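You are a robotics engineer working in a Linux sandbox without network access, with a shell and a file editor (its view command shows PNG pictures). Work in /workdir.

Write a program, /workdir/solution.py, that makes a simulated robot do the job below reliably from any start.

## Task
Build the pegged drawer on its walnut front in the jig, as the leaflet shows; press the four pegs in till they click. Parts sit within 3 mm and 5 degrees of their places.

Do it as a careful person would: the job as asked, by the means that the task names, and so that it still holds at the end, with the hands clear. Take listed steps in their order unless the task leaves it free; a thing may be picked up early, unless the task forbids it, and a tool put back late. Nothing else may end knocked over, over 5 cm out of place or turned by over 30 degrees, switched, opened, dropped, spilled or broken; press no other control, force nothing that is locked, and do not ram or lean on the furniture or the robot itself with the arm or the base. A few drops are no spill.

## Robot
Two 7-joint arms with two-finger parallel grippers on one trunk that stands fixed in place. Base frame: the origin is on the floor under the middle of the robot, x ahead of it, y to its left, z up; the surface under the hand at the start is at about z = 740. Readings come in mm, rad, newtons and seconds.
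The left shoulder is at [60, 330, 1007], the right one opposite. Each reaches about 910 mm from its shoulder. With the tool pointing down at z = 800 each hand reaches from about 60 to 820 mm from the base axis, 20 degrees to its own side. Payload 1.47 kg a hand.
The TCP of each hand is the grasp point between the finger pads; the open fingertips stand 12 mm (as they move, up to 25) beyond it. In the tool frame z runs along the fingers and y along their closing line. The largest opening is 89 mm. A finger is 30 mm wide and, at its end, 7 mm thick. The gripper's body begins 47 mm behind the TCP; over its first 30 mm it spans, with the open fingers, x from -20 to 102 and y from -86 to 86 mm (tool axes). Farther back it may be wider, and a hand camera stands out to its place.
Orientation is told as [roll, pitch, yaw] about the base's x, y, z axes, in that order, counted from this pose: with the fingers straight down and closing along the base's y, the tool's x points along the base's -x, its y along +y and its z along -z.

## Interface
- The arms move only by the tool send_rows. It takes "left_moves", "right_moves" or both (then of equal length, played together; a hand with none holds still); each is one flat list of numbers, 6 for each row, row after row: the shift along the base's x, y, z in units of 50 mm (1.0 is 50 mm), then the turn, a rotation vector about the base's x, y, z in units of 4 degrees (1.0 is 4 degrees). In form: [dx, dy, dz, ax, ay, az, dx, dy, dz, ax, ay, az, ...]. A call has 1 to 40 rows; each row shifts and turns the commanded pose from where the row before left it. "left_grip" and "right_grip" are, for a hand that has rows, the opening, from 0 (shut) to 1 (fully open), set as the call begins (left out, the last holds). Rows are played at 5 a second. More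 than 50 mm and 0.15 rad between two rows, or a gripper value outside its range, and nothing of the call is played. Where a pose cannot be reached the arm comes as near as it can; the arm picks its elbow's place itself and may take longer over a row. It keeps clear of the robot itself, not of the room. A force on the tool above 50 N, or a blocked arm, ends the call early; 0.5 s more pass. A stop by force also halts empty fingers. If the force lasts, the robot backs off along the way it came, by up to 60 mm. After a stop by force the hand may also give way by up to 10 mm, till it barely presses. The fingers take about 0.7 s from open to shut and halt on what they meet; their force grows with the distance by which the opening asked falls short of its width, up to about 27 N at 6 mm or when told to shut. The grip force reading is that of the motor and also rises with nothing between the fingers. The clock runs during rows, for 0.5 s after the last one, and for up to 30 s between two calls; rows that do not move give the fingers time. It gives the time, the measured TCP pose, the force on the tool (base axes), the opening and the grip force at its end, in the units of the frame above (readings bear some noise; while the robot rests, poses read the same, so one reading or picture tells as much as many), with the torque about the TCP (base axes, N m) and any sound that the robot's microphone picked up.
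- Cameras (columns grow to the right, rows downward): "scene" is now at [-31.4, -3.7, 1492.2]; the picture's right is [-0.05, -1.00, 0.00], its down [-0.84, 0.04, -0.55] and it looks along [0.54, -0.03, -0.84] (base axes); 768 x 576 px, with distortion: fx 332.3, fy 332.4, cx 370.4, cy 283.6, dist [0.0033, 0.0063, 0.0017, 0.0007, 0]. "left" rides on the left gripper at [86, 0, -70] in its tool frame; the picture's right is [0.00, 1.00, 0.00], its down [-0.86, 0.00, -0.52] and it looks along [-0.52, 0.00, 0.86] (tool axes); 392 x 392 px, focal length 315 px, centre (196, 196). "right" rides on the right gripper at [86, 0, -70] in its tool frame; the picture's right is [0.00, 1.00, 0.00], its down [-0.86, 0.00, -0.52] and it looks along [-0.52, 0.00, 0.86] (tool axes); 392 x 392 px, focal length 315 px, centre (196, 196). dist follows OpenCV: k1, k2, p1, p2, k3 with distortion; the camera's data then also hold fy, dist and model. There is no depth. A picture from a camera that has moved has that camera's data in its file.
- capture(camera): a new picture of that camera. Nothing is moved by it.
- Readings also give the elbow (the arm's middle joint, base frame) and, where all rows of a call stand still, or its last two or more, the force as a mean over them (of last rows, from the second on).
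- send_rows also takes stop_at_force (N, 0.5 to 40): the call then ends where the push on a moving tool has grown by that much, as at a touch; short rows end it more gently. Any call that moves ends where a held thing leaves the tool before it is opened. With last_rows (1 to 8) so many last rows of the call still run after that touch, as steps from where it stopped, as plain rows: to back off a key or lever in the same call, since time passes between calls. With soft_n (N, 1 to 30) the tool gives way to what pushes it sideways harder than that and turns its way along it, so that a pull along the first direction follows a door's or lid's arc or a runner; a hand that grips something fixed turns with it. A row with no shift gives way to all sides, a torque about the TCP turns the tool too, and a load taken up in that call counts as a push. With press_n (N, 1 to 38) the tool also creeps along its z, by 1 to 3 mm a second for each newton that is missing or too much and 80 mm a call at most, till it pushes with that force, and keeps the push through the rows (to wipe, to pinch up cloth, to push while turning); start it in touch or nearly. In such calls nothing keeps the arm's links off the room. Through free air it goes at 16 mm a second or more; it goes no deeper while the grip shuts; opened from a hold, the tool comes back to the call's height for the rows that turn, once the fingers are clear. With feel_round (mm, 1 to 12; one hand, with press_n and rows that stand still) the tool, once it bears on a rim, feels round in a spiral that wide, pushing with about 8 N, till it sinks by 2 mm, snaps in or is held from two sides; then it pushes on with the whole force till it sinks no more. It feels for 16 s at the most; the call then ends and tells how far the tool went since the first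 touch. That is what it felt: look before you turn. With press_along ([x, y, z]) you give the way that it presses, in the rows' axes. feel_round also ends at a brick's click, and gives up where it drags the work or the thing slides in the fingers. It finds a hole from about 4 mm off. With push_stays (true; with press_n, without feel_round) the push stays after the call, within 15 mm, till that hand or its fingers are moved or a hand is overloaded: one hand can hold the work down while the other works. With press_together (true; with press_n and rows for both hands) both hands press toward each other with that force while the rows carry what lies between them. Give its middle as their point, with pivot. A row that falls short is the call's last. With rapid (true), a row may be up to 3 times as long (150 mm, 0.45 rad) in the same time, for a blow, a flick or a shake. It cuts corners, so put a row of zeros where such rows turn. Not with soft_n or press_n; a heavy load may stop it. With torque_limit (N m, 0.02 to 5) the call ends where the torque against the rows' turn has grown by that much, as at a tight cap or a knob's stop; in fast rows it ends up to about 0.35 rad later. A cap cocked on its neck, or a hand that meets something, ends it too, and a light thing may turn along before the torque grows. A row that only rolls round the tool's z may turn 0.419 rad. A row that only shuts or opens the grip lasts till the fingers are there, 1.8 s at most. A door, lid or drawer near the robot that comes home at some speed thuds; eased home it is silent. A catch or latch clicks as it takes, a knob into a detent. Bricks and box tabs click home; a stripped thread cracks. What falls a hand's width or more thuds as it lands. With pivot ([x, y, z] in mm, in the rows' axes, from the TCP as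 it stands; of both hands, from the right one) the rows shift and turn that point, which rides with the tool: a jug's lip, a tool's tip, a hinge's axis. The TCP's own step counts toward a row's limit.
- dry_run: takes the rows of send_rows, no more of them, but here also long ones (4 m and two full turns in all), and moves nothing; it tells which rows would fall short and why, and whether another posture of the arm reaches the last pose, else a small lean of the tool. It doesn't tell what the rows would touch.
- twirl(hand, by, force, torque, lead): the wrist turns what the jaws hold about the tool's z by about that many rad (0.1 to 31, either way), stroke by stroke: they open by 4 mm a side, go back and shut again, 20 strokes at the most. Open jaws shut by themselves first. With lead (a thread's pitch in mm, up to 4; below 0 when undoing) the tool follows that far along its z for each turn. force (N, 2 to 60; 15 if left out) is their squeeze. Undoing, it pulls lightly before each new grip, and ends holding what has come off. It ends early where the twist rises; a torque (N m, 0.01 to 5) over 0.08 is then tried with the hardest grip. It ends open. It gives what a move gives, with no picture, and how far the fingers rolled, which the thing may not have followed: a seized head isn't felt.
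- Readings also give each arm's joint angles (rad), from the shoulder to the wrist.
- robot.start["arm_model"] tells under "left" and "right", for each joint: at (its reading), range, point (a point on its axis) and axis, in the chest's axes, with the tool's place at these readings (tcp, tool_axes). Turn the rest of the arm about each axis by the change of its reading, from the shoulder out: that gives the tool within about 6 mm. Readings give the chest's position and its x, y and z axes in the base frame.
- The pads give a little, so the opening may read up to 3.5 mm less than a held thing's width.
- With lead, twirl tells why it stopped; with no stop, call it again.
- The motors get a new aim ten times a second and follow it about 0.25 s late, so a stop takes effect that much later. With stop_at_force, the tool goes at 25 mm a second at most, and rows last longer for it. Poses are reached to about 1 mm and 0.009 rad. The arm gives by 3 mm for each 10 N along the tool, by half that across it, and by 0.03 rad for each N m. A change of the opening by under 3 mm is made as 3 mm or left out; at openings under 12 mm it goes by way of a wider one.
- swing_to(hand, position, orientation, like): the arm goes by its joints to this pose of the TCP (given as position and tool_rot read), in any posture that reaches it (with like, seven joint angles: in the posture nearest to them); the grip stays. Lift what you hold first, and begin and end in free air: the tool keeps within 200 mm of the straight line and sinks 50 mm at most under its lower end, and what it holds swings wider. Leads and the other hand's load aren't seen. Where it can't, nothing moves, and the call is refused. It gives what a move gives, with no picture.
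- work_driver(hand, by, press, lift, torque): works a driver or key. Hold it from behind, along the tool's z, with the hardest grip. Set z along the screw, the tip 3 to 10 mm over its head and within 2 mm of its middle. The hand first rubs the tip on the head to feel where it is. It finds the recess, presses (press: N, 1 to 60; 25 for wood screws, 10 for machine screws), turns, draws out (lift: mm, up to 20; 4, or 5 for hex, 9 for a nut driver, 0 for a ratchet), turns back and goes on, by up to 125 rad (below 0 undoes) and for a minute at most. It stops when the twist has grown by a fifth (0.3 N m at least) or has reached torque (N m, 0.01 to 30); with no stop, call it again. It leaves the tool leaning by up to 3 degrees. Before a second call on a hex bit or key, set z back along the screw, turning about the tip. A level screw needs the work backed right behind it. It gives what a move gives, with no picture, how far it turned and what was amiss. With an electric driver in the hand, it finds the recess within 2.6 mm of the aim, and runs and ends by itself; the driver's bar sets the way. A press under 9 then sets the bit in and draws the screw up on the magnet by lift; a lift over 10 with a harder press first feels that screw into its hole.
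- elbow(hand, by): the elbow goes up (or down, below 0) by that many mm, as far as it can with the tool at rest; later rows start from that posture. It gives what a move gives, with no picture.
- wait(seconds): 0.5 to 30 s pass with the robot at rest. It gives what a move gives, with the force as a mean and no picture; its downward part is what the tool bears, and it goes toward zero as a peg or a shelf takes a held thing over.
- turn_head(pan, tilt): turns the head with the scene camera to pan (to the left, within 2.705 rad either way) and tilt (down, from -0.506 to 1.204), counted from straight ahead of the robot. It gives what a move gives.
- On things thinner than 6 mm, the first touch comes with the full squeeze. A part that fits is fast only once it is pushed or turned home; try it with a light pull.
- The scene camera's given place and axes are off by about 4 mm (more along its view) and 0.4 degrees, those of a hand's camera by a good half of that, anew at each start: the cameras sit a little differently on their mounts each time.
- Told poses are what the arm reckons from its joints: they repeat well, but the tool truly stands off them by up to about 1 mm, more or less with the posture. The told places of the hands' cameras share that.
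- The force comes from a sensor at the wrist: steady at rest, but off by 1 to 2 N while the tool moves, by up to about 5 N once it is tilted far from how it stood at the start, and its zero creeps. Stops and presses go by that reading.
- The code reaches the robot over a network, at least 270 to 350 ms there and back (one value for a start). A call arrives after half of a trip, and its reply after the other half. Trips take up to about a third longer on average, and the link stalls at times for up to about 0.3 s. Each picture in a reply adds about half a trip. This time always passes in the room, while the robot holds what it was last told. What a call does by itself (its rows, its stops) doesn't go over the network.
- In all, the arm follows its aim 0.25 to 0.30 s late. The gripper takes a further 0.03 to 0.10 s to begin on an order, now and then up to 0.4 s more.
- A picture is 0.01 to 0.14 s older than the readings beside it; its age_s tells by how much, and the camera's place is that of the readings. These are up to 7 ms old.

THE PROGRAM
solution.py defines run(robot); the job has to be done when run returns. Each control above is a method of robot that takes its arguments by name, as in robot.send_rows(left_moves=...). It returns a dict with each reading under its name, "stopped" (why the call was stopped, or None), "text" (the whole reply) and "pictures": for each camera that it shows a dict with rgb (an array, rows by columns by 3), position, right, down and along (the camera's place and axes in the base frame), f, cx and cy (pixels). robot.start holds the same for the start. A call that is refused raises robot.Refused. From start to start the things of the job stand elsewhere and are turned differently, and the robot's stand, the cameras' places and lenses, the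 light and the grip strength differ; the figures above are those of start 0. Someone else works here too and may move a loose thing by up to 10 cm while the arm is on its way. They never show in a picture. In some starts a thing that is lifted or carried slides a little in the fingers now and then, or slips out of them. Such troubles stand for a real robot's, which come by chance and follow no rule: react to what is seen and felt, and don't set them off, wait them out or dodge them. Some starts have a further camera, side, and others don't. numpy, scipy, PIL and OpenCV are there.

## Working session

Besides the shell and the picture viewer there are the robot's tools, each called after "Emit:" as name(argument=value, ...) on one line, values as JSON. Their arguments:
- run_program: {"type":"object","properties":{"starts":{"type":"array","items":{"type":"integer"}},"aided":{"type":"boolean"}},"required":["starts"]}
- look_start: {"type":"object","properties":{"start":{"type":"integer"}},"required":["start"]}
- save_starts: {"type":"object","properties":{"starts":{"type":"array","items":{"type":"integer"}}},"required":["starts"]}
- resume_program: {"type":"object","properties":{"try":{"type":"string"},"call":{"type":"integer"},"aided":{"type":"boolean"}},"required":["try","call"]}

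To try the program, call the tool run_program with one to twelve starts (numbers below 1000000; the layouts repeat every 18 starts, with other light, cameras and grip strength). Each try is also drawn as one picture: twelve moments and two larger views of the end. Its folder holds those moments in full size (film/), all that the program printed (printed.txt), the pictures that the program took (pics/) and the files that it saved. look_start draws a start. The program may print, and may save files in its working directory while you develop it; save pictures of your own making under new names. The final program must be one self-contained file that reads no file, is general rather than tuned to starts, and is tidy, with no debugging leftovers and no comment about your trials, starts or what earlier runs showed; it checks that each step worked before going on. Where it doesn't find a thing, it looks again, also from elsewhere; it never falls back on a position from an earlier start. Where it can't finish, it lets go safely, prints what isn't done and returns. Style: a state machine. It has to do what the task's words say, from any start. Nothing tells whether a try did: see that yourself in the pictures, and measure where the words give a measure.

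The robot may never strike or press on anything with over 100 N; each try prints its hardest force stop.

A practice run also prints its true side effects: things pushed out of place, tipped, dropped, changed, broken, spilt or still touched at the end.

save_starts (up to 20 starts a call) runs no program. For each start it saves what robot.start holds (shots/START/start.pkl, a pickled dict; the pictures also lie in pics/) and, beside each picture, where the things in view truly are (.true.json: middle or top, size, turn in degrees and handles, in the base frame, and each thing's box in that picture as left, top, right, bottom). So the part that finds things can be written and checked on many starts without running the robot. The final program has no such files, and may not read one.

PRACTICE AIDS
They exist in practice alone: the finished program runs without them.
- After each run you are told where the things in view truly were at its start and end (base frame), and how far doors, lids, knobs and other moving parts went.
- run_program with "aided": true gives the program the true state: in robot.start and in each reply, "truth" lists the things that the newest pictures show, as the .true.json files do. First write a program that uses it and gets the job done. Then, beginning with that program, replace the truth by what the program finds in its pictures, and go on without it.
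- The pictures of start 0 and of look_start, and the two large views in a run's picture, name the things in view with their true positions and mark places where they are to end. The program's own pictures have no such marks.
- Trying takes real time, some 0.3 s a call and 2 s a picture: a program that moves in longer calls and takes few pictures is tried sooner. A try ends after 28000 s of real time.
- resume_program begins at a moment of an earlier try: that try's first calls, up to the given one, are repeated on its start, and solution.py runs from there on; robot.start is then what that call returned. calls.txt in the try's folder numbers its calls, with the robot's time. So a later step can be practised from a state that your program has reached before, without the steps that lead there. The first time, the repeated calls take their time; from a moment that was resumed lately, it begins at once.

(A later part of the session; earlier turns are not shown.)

```bash
cd /workdir && sed -n 420,860p solution.py
```

```text
    """The share of the body's visible edges, or of those across its length, that the pictures confirm, and the number of points tried."""
    offsets, lengthwise = [], body.pose.R[:, body.long_axis()]
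    for view in views:
        points, tangents = outline(view, body, others)
        offsets.extend(edge_offsets(view, points, tangents, 1.5)[1][abs(tangents @ lengthwise) < (0.9 if ends else 2)])
    return (np.mean(np.abs(offsets) < 0.8) if offsets else 0.0), len(offsets)


def support(views, body, others=()):
    """Evidence for the body's pose: sharp edges where they should be count for it, and missing ones against it."""
    total = 0.0
    for view in views:
        _, offsets, contrast = edge_offsets(view, *outline(view, body, others), 1.5)
        total += np.sum((abs(offsets) < 0.8) * contrast / (contrast + 4) - 0.3)
    return total


def search(views, bodies, others, frame, ranges, doubt=np.zeros(6)):
    """Move the bodies together to the best of a grid of poses, by their edges and colours.

    ranges gives (half width, step) for some of the six axes of frame; doubt is what a unit of each costs, as a share of the score.
    """
    if not ranges:
        return
    steps = np.zeros((1, 6))
    for axis, (half, step) in ranges.items():
        steps = (steps[:, None] + span(half, step)[:, None] * np.eye(6)[axis]).reshape(-1, 6)
    turns = turn(steps[:, 3:] @ frame.R.T)
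    score, scenery = np.zeros(len(steps)), [*bodies, *(other for other in others if other not in bodies)]
    for view, body in itertools.product(views, bodies):
        points, tangents = outline(view, body, scenery)
        if not len(points):
            continue
        weight, thinned = len(points), slice(None, None, len(points) // 250 + 1)
        normals, _ = picture_normals(view, points[thinned], tangents[thinned])
        inner = patches(view, body, scenery) if body.shape.colour else points[:0]
        points = np.vstack([points[thinned], inner[::len(inner) // 150 + 1]])
        tint = likeness(view, body.shape.colour) if len(inner) else None
        for chunk in np.array_split(np.arange(len(steps)), len(steps) // 1000 + 1):
            moved = (points - frame.p) @ turns[chunk].transpose(0, 2, 1) + frame(steps[chunk, :3])[:, None]
            on_edges, on_faces = np.split(view.project(moved), [len(normals)], axis=1)
            contrast = view.contrast(on_edges, normals, 1.2) / view.grain(on_edges)
            score[chunk] += weight * (contrast / (contrast + 4)).mean(1)
            if len(inner):
                score[chunk] += weight * COLOUR_WEIGHT * sample(tint, on_faces).mean(1)
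    best = steps[(score - score.max() * (abs(steps) @ doubt)).argmax()]
    for body in bodies:
        body.pose = body.pose.stepped(best, frame)


def likely_slides(views, body, others, way, reach):
    """The shifts along a way at which the body's edges that run across this way would fit well."""
    lengths = span(reach, 0.5)
    score = np.zeros(len(lengths))
    for view in views:
        points, tangents = outline(view, body, others)
        across = abs(tangents @ way) < 0.9
        pixels = view.project(points[across] + lengths[:, None, None] * way)
        contrast = view.contrast(pixels, picture_normals(view, points[across], tangents[across])[0], 1.2) / view.grain(pixels)
        score += (contrast / (contrast + 4)).sum(1)
    peaks = (score == maximum_filter1d(score, 21)) & (score > np.median(score) + 0.6 * (score.max() - np.median(score)))
    return [lengths[k] * way for k in np.argsort(-score * peaks)[:3] if peaks[k] and abs(lengths[k]) > reach / 20]


COLOUR_WEIGHT, EDGE_WEIGHT = 0.4, 0.6
POSTURE_PLAY = np.array([0.7, 0.7, 0.7, 0.12, 0.12, 0.12])
MOUNT_PLAY = np.array([3, 3, 3, 0.4, 0.4, 0.4])


def adjust(views, freedom, others=(), reaches=(4, 3, 2, 1.5, 1.5), mount_play=MOUNT_PLAY * 1e-3, focus=None):
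    """Fit bodies and cameras to the edges in the pictures; returns the shift common to the cameras.

    freedom maps each body to a frame and to how far it may be off along and about that frame's axes.
    Edges near the point focus count most.
    """
    bodies = list(freedom)
    scenery = bodies + [other for other in others if other not in freedom]
    play = np.concatenate([freedom[body][1] for body in bodies] + [POSTURE_PLAY] * len(views) + [mount_play])
    state = np.zeros(len(play))
    parts = state.reshape(-1, 6)
    parts[len(bodies):-1] = [view.slack for view in views]
    starts = [body.pose for body in bodies] + [view.told for view in views]

    def leverage(pull, points, frame):
        return np.hstack([pull @ frame.R, np.radians(np.cross(points - frame.p, pull)) @ frame.R])

    @functools.lru_cache
    def edges(view, body, place):
        """The visible edges in the body's axes, found anew only when it has moved to another place."""
        points, tangents = outline(view, body, scenery)
        return body.pose.local(points), tangents @ body.pose.R

    for reach in reaches:
        rows, offsets, weights = [np.zeros((0, len(play)))], [[]], [[]]
        for (v, view), (b, body) in itertools.product(enumerate(views, len(bodies)), enumerate(bodies)):
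            points, tangents = edges(view, body, tuple(np.round(parts[b] / 1.5)))
            points, tangents = body.pose(points), tangents @ body.pose.R.T
            normals, offset, contrast = edge_offsets(view, points, tangents, reach)
            found = ~np.isnan(offset)
            points, normals = points[found], normals[found]
            pull = np.stack([((view.project(points + 0.5 * axis) - view.project(points - 0.5 * axis)) * normals).sum(1)
                             for axis in (X, Y, Z)], 1)
            row = np.zeros((len(points), len(parts), 6))
            frame = freedom[body][0]
            row[:, b] = leverage(pull, points, frame + frame.R @ parts[b, :3])
            row[:, v] = row[:, -1] = -leverage(pull, points, view.pose)
            rows.append(row.reshape(len(points), len(play)))
            offsets.append(offset[found])
            nearness = 1.0 if focus is None else 0.25 + 3 / (1 + (norm(points - focus) / 40) ** 2)
            weights.append(nearness * contrast[found] / (contrast[found] + 3))
        rows, offsets, weights = np.vstack(rows), np.concatenate(offsets), np.concatenate(weights)
        change = np.zeros(len(play))
        for tolerance in reach * np.array([0.6, 0.4, 0.3, 0.25]):
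            weighted = rows.T * (EDGE_WEIGHT * weights / (1 + ((offsets - rows @ change) / tolerance) ** 2))
            change = np.linalg.solve(weighted @ rows + np.diag(play ** -2), weighted @ offsets - state / play ** 2)
        state += change
        for k, body in enumerate(bodies):
            body.pose = starts[k].stepped(parts[k], freedom[body][0])
        for k, view in enumerate(views, len(bodies)):
            view.place(starts[k].stepped(parts[-1], starts[k]), parts[k])
    return Pose(parts[-1, :3], turn(parts[-1, 3:]))


def calibrate(views, front, others=()):
    """Fit the front, and how the camera sits on its mount, to views of the front from several sides."""
    corners = front.corners()
    marks, frame = front.pose.local(corners), front.pose
    told, seen = [view.told for view in views], []
    for view in views:
        front.pose = frame
        search([view], [front], others, frame, {0: (25, 1.5), 1: (25, 1.5), 2: (8, 4), 5: (3, 1.5)})
        search([view], [front], others, front.pose, {0: (3, 0.8), 1: (12, 0.8), 2: (4.5, 1.5), 5: (1.5, 0.5)})
        adjust([view], {front: (front.pose, np.array([3, 3, 3, 0.3, 0.3, 1]))}, others, (3, 2, 1.5))
        seen.append(view.project(front.pose(marks)))
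    play = np.concatenate([(20, 20, 1, 0.05, 0.05, 3), MOUNT_PLAY])

    def misses(state):
        front.pose = frame.stepped(state[:6], frame)
        for view, pose in zip(views, told):
            view.place(pose.stepped(state[6:], pose))
        return np.concatenate([state / play] + [(view.project(front.pose(marks)) - pixels).ravel()
                                                for view, pixels in zip(views, seen)])

    state = least_squares(misses, np.zeros(12), loss='soft_l1').x
    misses(state)
    rest = adjust(views, {front: (front.pose, play[:6])}, others, (3, 2, 1.5, 1.5), MOUNT_PLAY)
    return Pose(state[6:9], turn(state[9:])) @ rest


# ---------------------------------------------------------------- the gripper's outline

FINGER = 30.0   # a finger's width


def fingertip(width):
    """How far the fingertips stand beyond the TCP at that opening."""
    return np.interp(width, (0, 27, 45, 58, 71, 80, 89), (25, 24.3, 22.8, 21, 18, 15.3, 12))


def gripper_boxes(width):
    """Boxes in the tool frame that cover the gripper, the camera's housing last."""
    tip, half = fingertip(width), width / 2
    finger = [(7, tip - 10, tip), (8, tip - 18, tip - 10), (13, tip - 38, tip - 18)]
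    boxes = [(-FINGER / 2, FINGER / 2, *sorted((way * half, way * (half + y))), z0, z1) for y, z0, z1 in finger for way in (-1, 1)]
    for way in (-1, 1):
        boxes.append((-20, 20, *sorted((way * (half + 2), way * (half + 26))), tip - 62, tip - 38))
        boxes.append((-23, 23, *sorted((way * 15, way * max(half + 42, 62))), -85, tip - 62))
    return boxes + [(-58, -40, -21, 21, -125, -76), (-40, 40, -58, 58, -160, -75), (40, 106, -24, 24, -125, -47)]


# ---------------------------------------------------------------- finding things by colour

# log(red / green) and log(blue / green), each less that of the table's green mat
COLOURS = {'mat': (0, 0), 'grey': (0.2, 0.13), 'maple': (0.32, -0.11), 'walnut': (0.55, -0.11), 'red': (1.2, 0)}
UNSEEN = 0.5


def colour_maps(view):
    """For each colour, how well each pixel matches it, from 0 to 1."""
    if view.colours is None:
        red, green, blue = np.log(cv2.GaussianBlur(view.image, (0, 0), 0.7) + 4).transpose(2, 0, 1)
        tones = np.stack([red - green, blue - green, green], -1)
        lit = tones[(green > 3.9) & (green < 5.4)]
        greenness = -np.maximum(lit[:, 0], lit[:, 1]) - lit[:, :2].mean(1)
        mat = np.median(lit[greenness > 0.75 * np.percentile(greenness, 96)], axis=0)
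        tones -= mat
        misses = {name: norm(tones[..., :2] - colour) for name, colour in COLOURS.items()}
        darkness = np.clip(-tones[..., 2] / 0.6, 0, 1) * (tones[..., 1] > -0.1)
        misses['maple'] += 0.12 * darkness
        weights = {name: np.exp(-miss / 0.03) for name, miss in misses.items()}
        bright = np.clip((tones[..., 2] + 2.3) / 0.6, 0, 1)
        weights['walnut'] *= ~grown((misses['red'] < 0.4) & (red > 4.2), 4)
        total = sum(weights.values()) + np.exp(-0.25 / 0.03)
        weights['peg'] = weights['walnut'] + 0.8 * weights['maple'] + 0.6 * weights['grey']     # from afar a peg's colour blurs
        view.colours = {name: np.float32(bright * weight / total) for name, weight in weights.items()}
        overexposed = red > np.log(250)     # there only the blue tells wood from grey
        view.colours['grey'][overexposed] = tones[overexposed, 1] > 0
        view.colours['maple'][overexposed] = np.where(tones[overexposed, 1] < 0.05, 1, UNSEEN)
        view.colours['walnut'][overexposed] = view.colours['mat'][overexposed] = 0
    return view.colours


def likeness(view, colour):
    """For each pixel, from 1 where it has the colour to -1 where it has another; 0 where that is not clear."""
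    maps = colour_maps(view)
    return np.clip(2 * maps[colour] - sum(maps[name] for name in COLOURS), -1, 1) * (view.image[..., 1] < 250)


def patches(view, body, others=()):
    """Points spread over the faces of the body that the view shows, a little in from its outline."""
    shape = body.shape
    surface, middle = shape.skin(body.size() / 22), (shape.low + shape.high) / 2
    inner = middle + (surface - middle) * (1 - 3.5 / (shape.high - shape.low))
    shown = view.shows(body.pose(surface), [body, *(other for other in others if other is not body)])
    return body.pose(inner[shown & shape.solid(inner)])


def colouring(views, body, others=()):
    """The shares of the body's visible faces that have its colour in the pictures, and that have another one."""
    found = np.concatenate([sample(likeness(view, body.shape.colour), view.project(patches(view, body, others))) for view in views])
    return (np.mean(found > 0.3), np.mean(found < -0.3)) if len(found) else (0.0, 0.0)


def silhouette(view, body):
    """The pixels that the box round a body takes up."""
    mask = np.zeros(view.image.shape[:2], np.uint8)
    points = body.pose(lattice(body.shape.low, body.shape.high, 40))
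    points = points[view.pose.local(points)[:, 2] > 15]
    if len(points) > 2:
        cv2.fillConvexPoly(mask, cv2.convexHull(np.int32(view.project(points).round())), 1)
    return mask > 0


def grown(mask, pixels):
    return cv2.dilate(np.uint8(mask), np.ones((2 * pixels + 1,) * 2)) > 0


def table_extent(views):
    """The least and the greatest x and y of the mat."""
    points = []
    for view in views:
        mat = cv2.morphologyEx(np.uint8(colour_maps(view)['mat'] > 0.9), cv2.MORPH_OPEN, np.ones((5, 5)))
        _, labels, stats, _ = cv2.connectedComponentsWithStats(mat)
        rows, columns = np.nonzero(labels == 1 + stats[1:, cv2.CC_STAT_AREA].argmax())
        points.append(view.land(np.stack([columns, rows], 1), TABLE)[:, :2])
    return np.percentile(np.vstack(points), (0.05, 99.95), axis=0)


def grid(low, high, step):
    """Places on the table between two corners."""
    return np.stack(np.meshgrid(*(np.arange(a, b, step) for a, b in zip(low[:2], high[:2])), TABLE), -1).reshape(-1, 3)


def spot(view, pieces, yaws, spots, known=(), rim=9.0):
    """The best pose on the table for a thing made of (shape, pose, colour) pieces, and its score from 0 to 1.

    The score tells how well the pieces have their colours, and the table round the first piece has the mat's.
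    """
    hidden = grown(np.any([silhouette(view, body) for body in [*known, *view.screens]], axis=0), 1)
    maps = {name: np.where(hidden, np.float32(UNSEEN), image) for name, image in colour_maps(view).items()}
    samples = []
    for shape, pose, colour in pieces:
        points, middle = shape.skin(norm(shape.high - shape.low) / 14), (shape.low + shape.high) / 2
        samples.append((pose(points), pose(middle + (points - middle) * (1 - 3 / (shape.high - shape.low))), colour))
    surface, core, colour = samples[0]
    low, high = surface.min(0), surface.max(0)
    ring = lattice(low - rim, high + rim, norm(high - low) / 14)
    ring = ring[(ring[:, 2] == low[2] - rim) & ((ring[:, :2] <= low[:2] - rim) | (ring[:, :2] >= high[:2] + rim)).any(1)]
    samples.append((ring * (1, 1, 0), ring * (1, 1, 0), 'mat'))
    probes = [(0, 0, high[2])] + [0.35 * (high - low)[:2].max() * level(way) + high[2] * Z for way in range(0, 360, 15)]
    spots = spots[view.frames(spots, -60)]
    spots = spots[sample(maps[colour] * ~hidden, view.project(spots[:, None] + probes)).max(1, initial=0) > 0.5]
    best = None, 0.0
    tiles = np.round(spots[:, :2] / 150)
    for tile, yaw in itertools.product(np.unique(tiles, axis=0), yaws):
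        here = spots[(tiles == tile).all(1)]
        frame = placed(here.mean(0), yaw)
        eye = frame.local(view.pose.p)
        shares = {}
        for surface, inner, colour in samples:
            seen = np.all([shape.passage(pose.local(surface), pose.local(eye)) < 1 for shape, pose, _ in pieces], axis=0)
            if seen.any():
                points = here[:, None] + inner[seen][::seen.sum() // 60 + 1] @ frame.R.T
                shares.setdefault(colour, []).append(sample(maps[colour], view.project(points), outside=UNSEEN).mean(1))
        scores = np.prod([np.mean(share, axis=0) for share in shares.values()], axis=0) ** (1 / len(shares))
        here, scores = here[scores > max(best[1], 0.4)], scores[scores > max(best[1], 0.4)]
        for body in known if len(here) else ():
            scores *= body.distance(here[:, None] + core @ frame.R.T).min(1) > -6
        if scores.max(initial=0) > best[1]:
            best = placed(here[scores.argmax()], yaw), scores.max()
    return best


def best_spot(views, *search):
    return max((spot(view, *search) for view in views), key=lambda result: result[1])


SIDE_SLOTS = {way: Pose((0, 35 * way, 6)) for way in (1, -1)}
RACK_SLOTS = [Pose((0, y, 4)) for y in RACK_HOLES]
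BOTTOM_SLOT = Pose((0, 0, 95))
LEAFLET_LEAN = Pose(R=turn(30 * Y))
LOOKS = {
    'jig': [(JIG, Pose(), 'maple'), (FRONT, Pose(30 * Z), 'walnut')] + [(bar, Pose(), 'grey') for bar in JIG_BARS],
    'bottom stand': [(BOTTOM_STAND, Pose(), 'grey'), (BOTTOM, BOTTOM_SLOT, 'maple')],
    'side stand': [(SIDE_STAND, Pose(), 'grey')] + [(SIDES[way], slot, 'maple') for way, slot in SIDE_SLOTS.items()],
    'leaflet': [(LEAFLET, LEAFLET_LEAN, 'grey')],
    'rack': [(RACK, Pose(), 'grey')] + [(PEG, slot, 'peg') for slot in RACK_SLOTS],
}


def crossing(shape, eye, rays):
    """How far from the eye the rays enter and leave the box round a shape."""
    rays = np.where(abs(rays) < 1e-9, 1e-9, rays)
    ends = (shape.low - eye) / rays, (shape.high - eye) / rays
    return np.minimum(*ends).max(-1), np.maximum(*ends).min(-1)


class Strays:
    """The pixels of a view that have a colour which none of the known bodies accounts for."""

    def __init__(self, view, colour, known):
        self.view, self.tint = view, likeness(view, colour)
        rays, bodies, maps = view.ray(np.indices(view.size).T), [*known, *view.screens], colour_maps(view)
        self.depth, owners = np.full(self.tint.shape, 5000, np.float32), np.full(self.tint.shape, -1)
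        for k, body in enumerate(bodies):
            area = silhouette(view, body)
            enter, leave = crossing(body.shape, body.pose.local(view.pose.p), rays[area] @ body.pose.R)
            first = (enter < leave) & (enter < self.depth[area])
            area[area] = first
            self.depth[area], owners[area] = enter[first], k
        stray = (maps[colour] > 0.5) & (owners >= 0)
        for k, body in enumerate(bodies):
            if body.shape.colour in (colour, None):
                stray &= ~grown(owners == k, 4)
            else:
                stray &= (owners != k) | (maps[body.shape.colour] < 0.5)
        self.rays, self.ends = rays[stray], view.pose.p + rays[stray] * self.depth[stray, None]
        self.labels = cv2.connectedComponents(np.uint8(grown(stray, 1)))[1][stray]
        self.areas = np.bincount(self.labels, self.depth[stray] ** 2 / view.focal.prod())

    def blobs(self, shape):
        """The places of the patches that are large enough to be a part of that shape, the largest first."""
        least = 0.1 * np.sort(shape.high - shape.low)[1:].prod()
        return [self.ends[self.labels == k].mean(0) for k in np.argsort(-self.areas) if self.areas[k] > least]

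    def toward(self, point, radius):
        """Some rays of the larger patches that pass within the radius of a point."""
        near = norm(np.cross(self.rays, point - self.view.pose.p)) < radius
        areas = self.areas[self.labels] * near
        rays = self.rays[areas > 0.15 * areas.max(initial=0)]
        return rays[::len(rays) // 100 + 1]


def cover(seen, shape, point, known):
    """The pose of a shape near a point that best covers the stray pixels of several views, and no others."""
    middle, size = (shape.low + shape.high) / 2, norm(shape.high - shape.low)
    core = (shape.skin(size / 10) - middle) * (1 - 2 / (shape.high - shape.low))
    bundles = [strays.toward(point, 0.7 * size + 15) for strays in seen]
    neighbours = [body for body in known if body.distance(point) < size + 20]

    def misfit(places, turns):
        points = places[:, None] + core @ turns.transpose(0, 2, 1)
        gaps = np.min([body.distance(points) for body in neighbours], axis=0)
        cost = 2 * np.mean(gaps < -1.5, axis=1) + 0.02 * gaps.min(1).clip(0) + 0.3 * places[:, 2] / size
        for strays, rays in zip(seen, bundles):
            eye, pixels = strays.view.pose.p, strays.view.project(points)
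            shown = norm(points - eye) < sample(strays.depth, pixels) + 3
            if size * strays.view.focal[0] > 30 * norm(point - eye):
                cost += 2 * np.mean(shown * -sample(strays.tint, pixels).clip(None, 0), axis=1)
            if len(rays):
                enter, leave = crossing(shape, (eye - places)[:, None] @ turns + middle, rays @ turns)
                cost += 1.5 * (1 - np.exp(10 * (leave - enter).clip(None, 0) / size).mean(1))
        return cost

    chance = np.random.default_rng(0)
    places, turns = point + chance.normal(0, size / 4, (3000, 3)), Rotation.random(3000, chance).as_matrix()
    for count, spread in zip(np.geomspace(60, 2, 30).astype(int), np.geomspace(0.3, 0.01, 30)):
        costs = misfit(places, turns).reshape(-1, 12)
        best = (12 * np.arange(len(costs)) + costs.argmin(1))[costs.min(1).argsort()[:count]]
        steps = chance.normal(0, spread, (len(best), 12, 6)) * chance.random((len(best), 12, 6)) * (np.arange(12) > 0)[:, None]
        places = (places[best, None] + steps[..., :3] * size / 2).reshape(-1, 3)
        turns = np.repeat(turns[best], 12, axis=0) @ turn(steps[..., 3:].reshape(-1, 3) * 120)
    return Pose(places[0], turns[0]) @ Pose(-middle)


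def rested(part):
    """The part's pose, turned the shortest way so that it lies or stands on the table."""
    R = part.pose.R
    axis = 2 if part.shape is PEG else abs(R[2]).argmax()
    wanted = np.sign(R[2, axis]) * Z
    if part.shape is PEG and abs(R[2, 2]) < 0.7:
        wanted = raised_direction(heading(R[:, 2]), PEG_SLOPE)
    pose = part.pose.turned(turn_between(R[:, axis], wanted), part.middle())
    return pose + (TABLE - pose(part.shape.skin(4))[:, 2].min()) * Z


def tipped(part, vector):
    """The pose of a lying part when it is turned up on one of its lower edges, by a rotation vector in its own axes."""
    turned = Body(part.name, part.shape, part.pose @ Pose(R=turn(vector)))
    lowest = turned.corners()[:, 2].argmin()
    return turned.pose + (part.corners()[lowest] - turned.corners()[lowest])


def flips(part):
    """The poses in which the part takes up about the same room, but looks different."""
    axes = part.pose.R.T[:{PEG: 1, BOTTOM: 0}.get(part.shape, 3)]
    return [part.pose] + [part.pose.turned(180 * axis, part.middle()) for axis in axes]


# ---------------------------------------------------------------- the arms

DOWN = np.diag([-1.0, 1.0, -1.0])
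OPEN = 89.0
BEND, SIDEWAYS_GIVE = 0.18, 0.6     # about how far the fingertips go sideways for each newton along and across the tool


def tool_at(point, yaw, tilt=(0, 0, 0)):
    """The tool pointing down with that yaw, then tilted by a rotation vector."""
    return Pose(point, turn(tilt) @ turn(yaw * Z) @ DOWN)


def tilt_and_yaw(pose):
    tilt = turn_between(-Z, pose.R[:, 2])
    return tilt, heading(turn(-tilt) @ -pose.R[:, 0])


def eased(length):
    """Shares of a move that starts and ends gently, with no step longer than 1 / length."""
    count = int(np.ceil(max(1.0, 1.57 * length if length > 1 else 1.0)))
    return (1 - np.cos(np.pi * np.arange(1, count + 1) / count)) / 2


@functools.lru_cache
def gripper_points(width):
    """Points that cover the gripper in the tool frame: close together on the fingers, a little outside the rest."""
    boxes = np.reshape(gripper_boxes(width), (-1, 3, 2)).transpose(0, 2, 1)
    return np.vstack([lattice(low, high, 8) if low[2] > -30 else lattice(low - 4, high + 4, 15) for low, high in boxes])


def clearance(points, bodies, radius=0.0):
    """The least distance from the points, or from balls about them, to the bodies."""
```

```bash
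cd /workdir && sed -n 860,1280p solution.py
```

```text
    """The least distance from the points, or from balls about them, to the bodies."""
    return min((body.distance(points) - radius).min() for body in bodies)


class Chain:
    """The kinematics of an arm."""

    def __init__(self, model, chest):
        self.rest = np.array(model['at'])
        self.limits = np.array(model['range'])
        self.limits[5, 0] = 0.07    # the wrist stays bent the same way
        self.points = chest(model['point'])
        self.axes = unit(np.array(model['axis']) @ chest.R.T)
        self.tool = chest @ Pose(model['tcp'], Rotation.from_matrix(np.array(model['tool_axes']).T).as_matrix())
        self.shoulder = self.points[0]
        self.length = norm(self.points[3] - self.shoulder) + norm(self.points[5] - self.points[3])

    def forward(self, joints):
        """The tool's pose and the joints' points and axes."""
        turns = Rotation.from_rotvec(self.axes * (joints - self.rest)[:, None]).as_matrix()
        R, p = np.eye(3), np.zeros(3)
        points, axes = np.empty((7, 3)), np.empty((7, 3))
        for i in range(7):
            points[i], axes[i] = R @ self.points[i] + p, R @ self.axes[i]
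            R = R @ turns[i]
            p = points[i] - R @ self.points[i]
        return Pose(p, R) @ self.tool, points, axes

    def spare(self, goal):
        """Roughly how much farther the arm could stretch at this pose."""
        along = goal.R[:, 2]
        way = goal.p - 247 * along - self.shoulder
        return self.length - np.hypot(way @ along, norm(np.cross(way, along)) - 76)

    def leeway(self, joints):
        return np.minimum(joints - self.limits[:, 0], self.limits[:, 1] - joints)

    def solve(self, goal, joints=None):
        """Joint angles for the pose, near the given ones or else with the elbow up; None if out of reach."""
        fresh = joints is None
        leeway = 0.08 if fresh else np.minimum(0.08, self.leeway(joints) - 0.02)
        if self.spare(goal) < (8 if fresh else 0):
            return None
        if fresh:
            azimuth = np.radians(heading(goal.p - 247 * goal.R[:, 2] - self.shoulder))
            joints = np.array([azimuth * self.axes[0, 2], 0, 0, 1.5, 0, 1.4, 0])
            here = self.forward(joints)[0]
            joints[6] = np.radians(wrap(tilt_and_yaw(goal)[1] - tilt_and_yaw(here)[1])) * self.axes[6] @ -self.tool.R[:, 2]
        ease = np.array([1, 1, 0.15, 1, 1, 1, 1])
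        for _ in range(25):
            pose, points, axes = self.forward(joints)
            shift, rotation = pose.way_to(goal)
            miss = np.concatenate([shift, 200 * np.radians(rotation)])
            if norm(miss) < 1:
                break
            slope = np.vstack([np.cross(axes, pose.p - points).T, 200 * axes.T])
            change = ease * (slope.T @ np.linalg.solve(slope * ease @ slope.T + 100 * np.eye(6), miss))
            joints = joints + change / max(1, abs(change).max() / 0.5)
        else:
            return None
        if fresh:
            joints[6] = np.radians(wrap(np.degrees(joints[6])))
        return joints if (self.leeway(joints) > leeway).all() else None

    def strain(self, pose):
        """A cost for a pose that bends the arm to near its limits."""
        joints = self.solve(pose)
        if joints is None:
            return np.inf
        return 25 / self.spare(pose) + 3 * (abs(joints) - (9, 9, 0.5, 2.5, 1.2, 2.4, 2.5)).clip(0).sum() + 3 * max(0, 0.5 - joints[5])

    def links(self, joints):
        """The centres and radii of balls that cover the arm from the elbow to the gripper."""
        pose, points, _ = self.forward(joints)
        centres = np.vstack([np.linspace(points[3], points[5], 8), pose(np.outer((-180, -225, -270), Z))])
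        return centres, np.array([60] * 8 + [48] * 3)


class Arm:
    """One arm with its gripper, its camera and the part that it holds."""

    def __init__(self, cell, name):
        self.cell, self.name = cell, name
        start = cell.reading
        self.chain = Chain(start['arm_model'][name], Pose(start['chest position'], np.array(start['chest axes']).T))
        self.way = 1 if name == 'left' else -1
        self.home = tool_at(self.chain.shoulder + (90, 380 * self.way, 100), -100 * self.way)
        self.aim = self.pose()
        self.mount = Pose()
        self.view = View(start['pictures'][name])
        self.camera = self.aim.inverse() @ self.view.pose
        self.load = self.grasp = self.load_width = None
        self.yielding = False
        self.parked = self.bodies(self.home)[-5:]   # the upper arm, which stays near the table

    def read(self, key):
        return self.cell.reading[f'{self.name}_{key}']

    def pose(self):
        return Pose(self.read('position'), Rotation.from_euler('xyz', self.read('tool_rot')).as_matrix() @ DOWN)

    def joints(self):
        return np.array(self.read('joint angles'))

    def other(self):
        return self.cell.arms[self.cell.arms[0] is self]

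    def hull(self, pose=None, width=None):
        """The gripper as bodies, the camera's housing last."""
        pose = pose or self.pose()
        return [Body(self.name, Block(box), pose) for box in gripper_boxes(self.read('width') if width is None else width)]

    def bodies(self, pose=None, width=None):
        """The gripper and the arm as bodies, as they stand or as they would stand at a pose."""
        joints = self.joints() if pose is None else self.chain.solve(pose)
        centres, radii = self.chain.links(joints)
        upper = np.linspace(self.chain.shoulder, centres[0], 5)
        balls = zip([*centres, *upper], [*radii, *[75] * 5])
        return self.hull(pose, width) + [Body(self.name, Block(np.tile((-0.85 * r, 0.85 * r), 3)), Pose(c)) for c, r in balls]

    def obstacles(self):
        """All that this arm must not touch: the things on the table and the other arm."""
        return [body for body in self.cell.bodies() if body is not self.load] + self.cell.haze + self.other().bodies()

    def room(self, pose, width, obstacles, joints=None):
        """The clearance of the gripper and arm at a pose; negative if it is out of reach."""
        room = clearance(pose(gripper_points(width)), obstacles)
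        joints = self.chain.solve(pose, joints) if room > -1 else None
        if joints is None:
            return -100.0
        centres, radii = self.chain.links(joints)
        return min(room, clearance(centres, obstacles, radii) + 10)

    def rows(self, poses):
        """The rows that lead along the poses, rounded as the robot rounds them, and the pose at their end."""
        aim, rows = self.aim, []
        for pose in poses:
            shift, rotation = aim.way_to(pose)
            shift, rotation = np.round(shift, 1), np.degrees(np.round(np.radians(rotation), 3))
            rows += [float(value) for value in (*shift / 50, *rotation / 4)]
            aim = aim.turned(rotation) + shift
        return {f'{self.name}_moves': rows}, aim

    def send(self, poses, width=None, **options):
        """Play the poses as rows; tells whether the call was stopped."""
        if width is not None:
            options[f'{self.name}_grip'] = float(np.clip(width / OPEN, 0, 1))
        for first in range(0, len(poses), 40):
            rows, end = self.rows(poses[first:first + 40])
            self.cell.reading = self.cell.robot.send_rows(**rows, **options)
            stopped = self.cell.reading['stopped']
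            self.aim = self.pose() if stopped else end
            if stopped:
                break
        if self.load is not None:
            self.load.pose = self.pose() @ self.grasp
            if self.read('width') < self.load_width - 2.5 or 'left the tool' in (stopped or ''):
                part, self.load = self.load, None
                raise Trouble(f'the {part.name} slipped out of the fingers')
        return bool(stopped)

    def carrying(self, pose):
        """The tool pose that gives the load this pose."""
        return pose @ self.grasp.inverse()

    def open(self, width):
        self.load = None
        self.send([self.aim] * 2, width)

    def shut(self):
        """Shut the fingers and tell the opening at which they halt."""
        self.send([self.aim] * 3, 0)
        self.load_width = self.read('width')
        return self.load_width

    def hold(self, part):
        self.load, self.grasp = part, self.pose().inverse() @ part.pose

    def straight(self, goal, step):
        shift, rotation = self.aim.way_to(goal)
        return [self.aim.blend(goal, share) for share in eased(max(norm(shift) / step, norm(rotation) / min(step / 2, 7)))]

    def arrive(self, goal):
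        """Check that the tool has come to the goal, and make up for a small miss."""
        if not self.pose().near(goal, 2, 0.8):
            self.aim = self.pose()
            if not self.aim.near(goal, 15, 6) or self.send(self.straight(goal, 5)) or not self.pose().near(goal, 3, 1.5):
                self.aim = self.pose()
                raise Trouble(f'the {self.name} hand did not reach its place')

    def line(self, goal, step=15, width=None):
        """Go straight to the goal through free air."""
        if self.send(self.straight(goal, step), width):
            raise Trouble(f'the {self.name} hand was stopped on its way')
        self.arrive(goal)

    def settle(self, goal):
        """Come down onto a near goal in free air. The arm ignores tiny steps, so the last ones are large."""
        self.send(self.straight(goal + 5 * Z, 5) + [goal + 5 * Z, goal + 2.5 * Z, goal])
        self.aim = self.aim.blend(self.pose(), 0.35)

    def steps(self, goal, step=2.5):
        """Poses at even steps to the goal."""
        shift, rotation = self.aim.way_to(goal)
        count = max(1, int(max(norm(shift) / step, norm(rotation))))
        return [self.aim.blend(goal, (k + 1) / count) for k in range(count)]

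    def feel(self, goal, force, step=2.5):
        """Go straight to the goal at a crawl; tells whether something was touched on the way."""
        return self.send(self.steps(goal, step), stop_at_force=force)

    def feel_round(self, radius, force):
        """Press down and feel in a spiral for a hole."""
        self.send([self.aim] * 2, press_n=force, press_along=[0, 0, -1], feel_round=radius)
        self.aim = self.pose()

    def press(self, contact, forces, goal):
        """Press a point of the tool down toward the goal, with each force in turn, till a snap is heard or it is there.

        Tells whether it snapped. The arm bends outward under the load; each stage steers against that,
        so as not to drag the work along.
        """
        start, unloaded = self.pose()(contact), np.array(self.read('wrist_force'))
        aside, guess = (goal - start) * (1, 1, 0), BEND * level(heading(start - self.chain.shoulder))
        aside *= norm(aside) > 1.5
        bend, steered = guess, np.zeros(3)

        def stage(force):
            nonlocal bend, steered
            self.send([self.aim + share * (aside - bend * force - steered) for share in (0.3, 0.6, 0.85, 1, 1)],
                      press_n=float(force), press_along=[0, 0, -1])
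            steered, load = aside - bend * force, self.read('wrist_force') - unloaded
            drift = (self.pose()(contact) - start - steered - SIDEWAYS_GIVE * load) * (1, 1, 0)
            bend = (drift * load[2] + guess * 25) / (load[2] ** 2 + 25)
            return self.cell.reading.get('heard') is not None

        for force in forces:
            snapped = stage(force)
            if snapped or self.pose()(contact)[2] < goal[2]:
                break
        for force in np.arange(force - 8, 2, -8):
            stage(force)
        stage(2)
        return snapped

    def leg(self, a, b, winding, curved, step):
        """Poses from a to b; winding adds whole turns of yaw, and a curved leg goes round the shoulder."""
        (tilt_a, yaw_a), (tilt_b, yaw_b) = tilt_and_yaw(a), tilt_and_yaw(b)
        yaw = wrap(yaw_b - yaw_a) + 360 * winding
        out_a, out_b = a.p - self.chain.shoulder, b.p - self.chain.shoulder
        swing = wrap(heading(out_b) - heading(out_a)) if curved else 0.0
        out_b = turn(-swing * Z) @ out_b
        length = norm(out_b - out_a) + np.radians(abs(swing)) * max(norm(out_a), norm(out_b))
        return [tool_at(self.chain.shoulder + turn(share * swing * Z) @ (out_a + share * (out_b - out_a)),
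                        yaw_a + share * yaw, tilt_a + share * (tilt_b - tilt_a))
                for share in eased(max(length / step, (abs(yaw) + norm(tilt_b - tilt_a)) / 8))]

    def raised(self, pose, height):
        """The pose lifted to that height and drawn toward the shoulder as far as the reach demands."""
        pose = pose + max(0.0, height - pose.p[2]) * Z
        for _ in range(30):
            if self.chain.spare(pose) < 15:
                pose = pose - 10 * level(heading(pose.p - self.chain.shoulder))
        return pose

    def clear(self, postures, poses, surface, margins):
        """Whether the tool's surface points and the links keep the two margins that each body has."""
        centres, radii = (np.concatenate(part) for part in zip(*map(self.chain.links, postures)))
        trail = np.array([pose(surface) for pose in poses])
        trail = np.concatenate([trail, (trail[1:] + trail[:-1]) / 2])
        middles, size = trail.mean(1), norm(surface - surface.mean(0)).max()
        return all(clearance(centres, [body], radii) >= link_margin
                   and body.distance(trail[body.distance(middles) < size + margin]).min(initial=np.inf) >= margin
                   for body, (margin, link_margin) in margins.items())

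    def passable(self, joints, poses, surface, margins):
        """Whether the arm can follow the poses from that posture on and touches nothing on the way."""
        postures = [joints]
        for pose in poses:
            postures.append(self.chain.solve(pose, postures[-1]))
            if postures[-1] is None or abs(postures[-1] - postures[-2]).max() > 0.6:
                return False
        return self.clear(postures, poses, surface, margins)

    def surface(self, width=None):
        """Points on the gripper and on what it holds, in the tool frame."""
        points = gripper_points(self.read('width') if width is None else width)
        if self.load is None:
            return points
        return np.vstack([points, self.grasp(self.load.shape.skin(12))])

    def way_out(self, pose, joints, surface, margins):
        """The nearest pose beside the given one by way of which the tool gets up into the open."""
        for reach, way in [(0, 0), *itertools.product((25, 50, 90, 140), range(0, 360, 30))]:
            aside = pose + reach * raised_direction(way, 15)
            poses = self.leg(pose, aside, 0, False, 20) + self.leg(aside, self.raised(aside, 1040), 0, False, 30)
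            if self.passable(joints, poses, surface, margins):
                return aside
        return pose

    def detours(self, start, goal, ways_out):
        """Lists of poses to pass between start and goal: none, over the top, out sideways and over, then at random."""
        top = max(start.p[2], goal.p[2])
        heights = [top, top + 40] + [height for height in (980, 1040, 1100, 1170) if height > top + 60]
        yield []
        for height in heights:
            yield [self.raised(start, height), self.raised(goal, height)]
        first, last = ways_out
        for height in heights:
            yield [first, self.raised(first, height), self.raised(last, height), last]
        chance = np.random.default_rng(0)
        for _ in range(30):
            via = start.blend(goal, chance.random()).turned(chance.normal(0, (12, 12, 40))) + chance.normal((0, 0, 60), 70)
            first, last = (chance.choice([pose @ Pose(-reach * Z), pose + reach * Z])
                           for pose, reach in zip((start, goal), chance.uniform(0, 120, 2)))
            yield [first, self.raised(via, TABLE + 100), last]

    def margins(self, ends, surface, share):
        """For each obstacle, the margins of the tool and of the links on a way between two (pose, posture) ends."""
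        margins = {}
        for body in self.obstacles():
            tool, links = zip(*((clearance(pose(surface), [body]), clearance(centres, [body], radii))
                                for pose, joints in ends for centres, radii in [self.chain.links(joints)]))
            margin = min(10 if self.load is None else 18, tool[0] - 1.5, max(tool[1] - 1.5, -3))
            margins[body] = min(margin, share * margin) - 2 * (1 - share), min(0, links[0] - 10, max(links[1] - 10, -20))
        return margins

    def routes(self, start, goal, surface):
        """Paths from start to goal that keep clear of everything, the simplest and the widest first."""
        posture = self.chain.solve(goal)
        ends = (start, self.joints()), (goal, self.joints() if posture is None else posture)
        if clearance(goal(surface), self.other().bodies()) < 10:
            return
        for share in (1, 0.5):
            margins = self.margins(ends, surface, share)
            for vias in self.detours(start, goal, (self.way_out(*end, surface, margins) for end in ends)):
                marks, main = [start, *vias, goal], len(vias) // 2
                for curved, winding in itertools.product((False, True), (0, 1, -1)) if len(vias) != 3 else [(False, 0)]:
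                    poses = [pose for k, (a, b) in enumerate(zip(marks, marks[1:])) if k == main or not a.near(b, 0.1, 0.1)
                             for pose in self.leg(a, b, winding * (k == main), curved and k == main, 40 if self.load is None else 22)]
                    if self.passable(self.joints(), [start] + poses, surface, margins):
                        yield poses

    def glide(self, goal, width=None):
        """Go to the goal by rows, along a clear path that the robot confirms to be in reach."""
        if not self.pose().near(self.aim, 2, 0.8):
            self.aim = self.pose()
        for poses in itertools.islice(self.routes(self.aim, goal, self.surface(width)), 4):
            rows, _ = self.rows(poses[::-(len(poses) // 40 + 1)][::-1])
            if 'fall short' not in self.cell.robot.dry_run(**rows)['text']:
                if self.send(poses, width):
                    raise Trouble(f'the {self.name} hand was stopped on its way')
                return self.arrive(goal)
        if self.other().make_way():
            return self.glide(goal, width)
        raise Trouble(f'the {self.name} hand has no clear way')

    def aloft(self, pose, joints):
        """A pose above the given one from which the arm can swing over everything on the table, and its posture."""
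        (tilt, yaw), obstacles = tilt_and_yaw(pose), self.obstacles()
        for aside, twist in itertools.product((0, 70, 140), (0, 25, -25, 50, -50, 80, -80)):
            above = self.raised(tool_at(pose.p + aside * self.way * Y, yaw + twist, tilt * min(1, 30 / max(norm(tilt), 1))), 1070)
            posture = self.chain.solve(above, joints)
            if posture is not None and abs(posture[6]) < 2.75 and self.room(above, self.read('width'), obstacles, joints) > 16:
                return above, posture
        return pose, joints

    def swing(self, goal, joints):
        """Go by the joints to a pose and posture, if need be with the arm drawn in half way; tells whether a way was clear."""
        start = self.joints()
        margins = {body: (15 if body.name == self.other().name else 30, 0) for body in self.obstacles()}
        for fold in (0, 0.3, 0.6):
            half = (start + joints) / 2 + fold * np.array([0, -1, 0, 0.5, 0, 0.5, 0])
            postures = np.vstack([np.linspace(start, half, 15), np.linspace(half, joints, 15)])
            if self.clear(postures, [self.chain.forward(q)[0] for q in postures], self.surface(), margins):
                return (not fold and self.swing_to(goal, joints)
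                        or self.swing_to(self.chain.forward(half)[0], half) and self.swing_to(goal, joints))
        return False

    def swing_to(self, goal, joints):
        """Tells whether the robot made the swing; it refuses wide ones."""
        try:
            self.cell.reading = self.cell.robot.swing_to(
                hand=self.name, position=goal.p.tolist(), like=joints.tolist(),
                orientation=Rotation.from_matrix(goal.R @ DOWN).as_euler('xyz').tolist())
        except self.cell.robot.Refused:
            return False
        self.aim = self.pose()
        if self.cell.reading['stopped']:
            raise Trouble(f'the {self.name} hand was stopped on its way')
        return True

    def travel(self, goal, width=None):
        """Go to the goal by a clear way. Rows let the elbow sag, so an empty hand swings over long distances."""
        joints = self.chain.solve(goal)
        if joints is None:
            raise Trouble(f'the place is out of the {self.name} hand\'s reach')
        far = (abs(joints - self.joints()) > (0.45, 9, 0.45, 9, 1.2, 9, 2.2)).any() and not self.pose().near(goal, 100, 45)
        while far and self.load is None:
            if self.pose().p[2] < 1060:
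                self.glide(self.aloft(self.pose(), self.joints())[0])
            far = not self.swing(*self.aloft(goal, joints)) and self.other().make_way()
        if width is not None or not self.pose().near(goal, 2, 1):
            self.glide(goal, width)
        sag = self.chain.forward(joints)[1][3, 2] - self.chain.forward(self.joints())[1][3, 2]
        if sag > 6 and abs(self.joints()[2] - joints[2]) > 0.45:
            self.cell.reading = self.cell.robot.elbow(hand=self.name, by=float(sag))
            self.arrive(goal)

    def park(self):
        self.yielding = True
        try:
            self.travel(self.home)
        finally:
            self.yielding = False

    def make_way(self):
        """Park an idle hand for the sake of the other one; tells whether it moved."""
        if self.load or self.yielding or self.pose().near(self.home, 5, 5):
            return False
        self.park()
```

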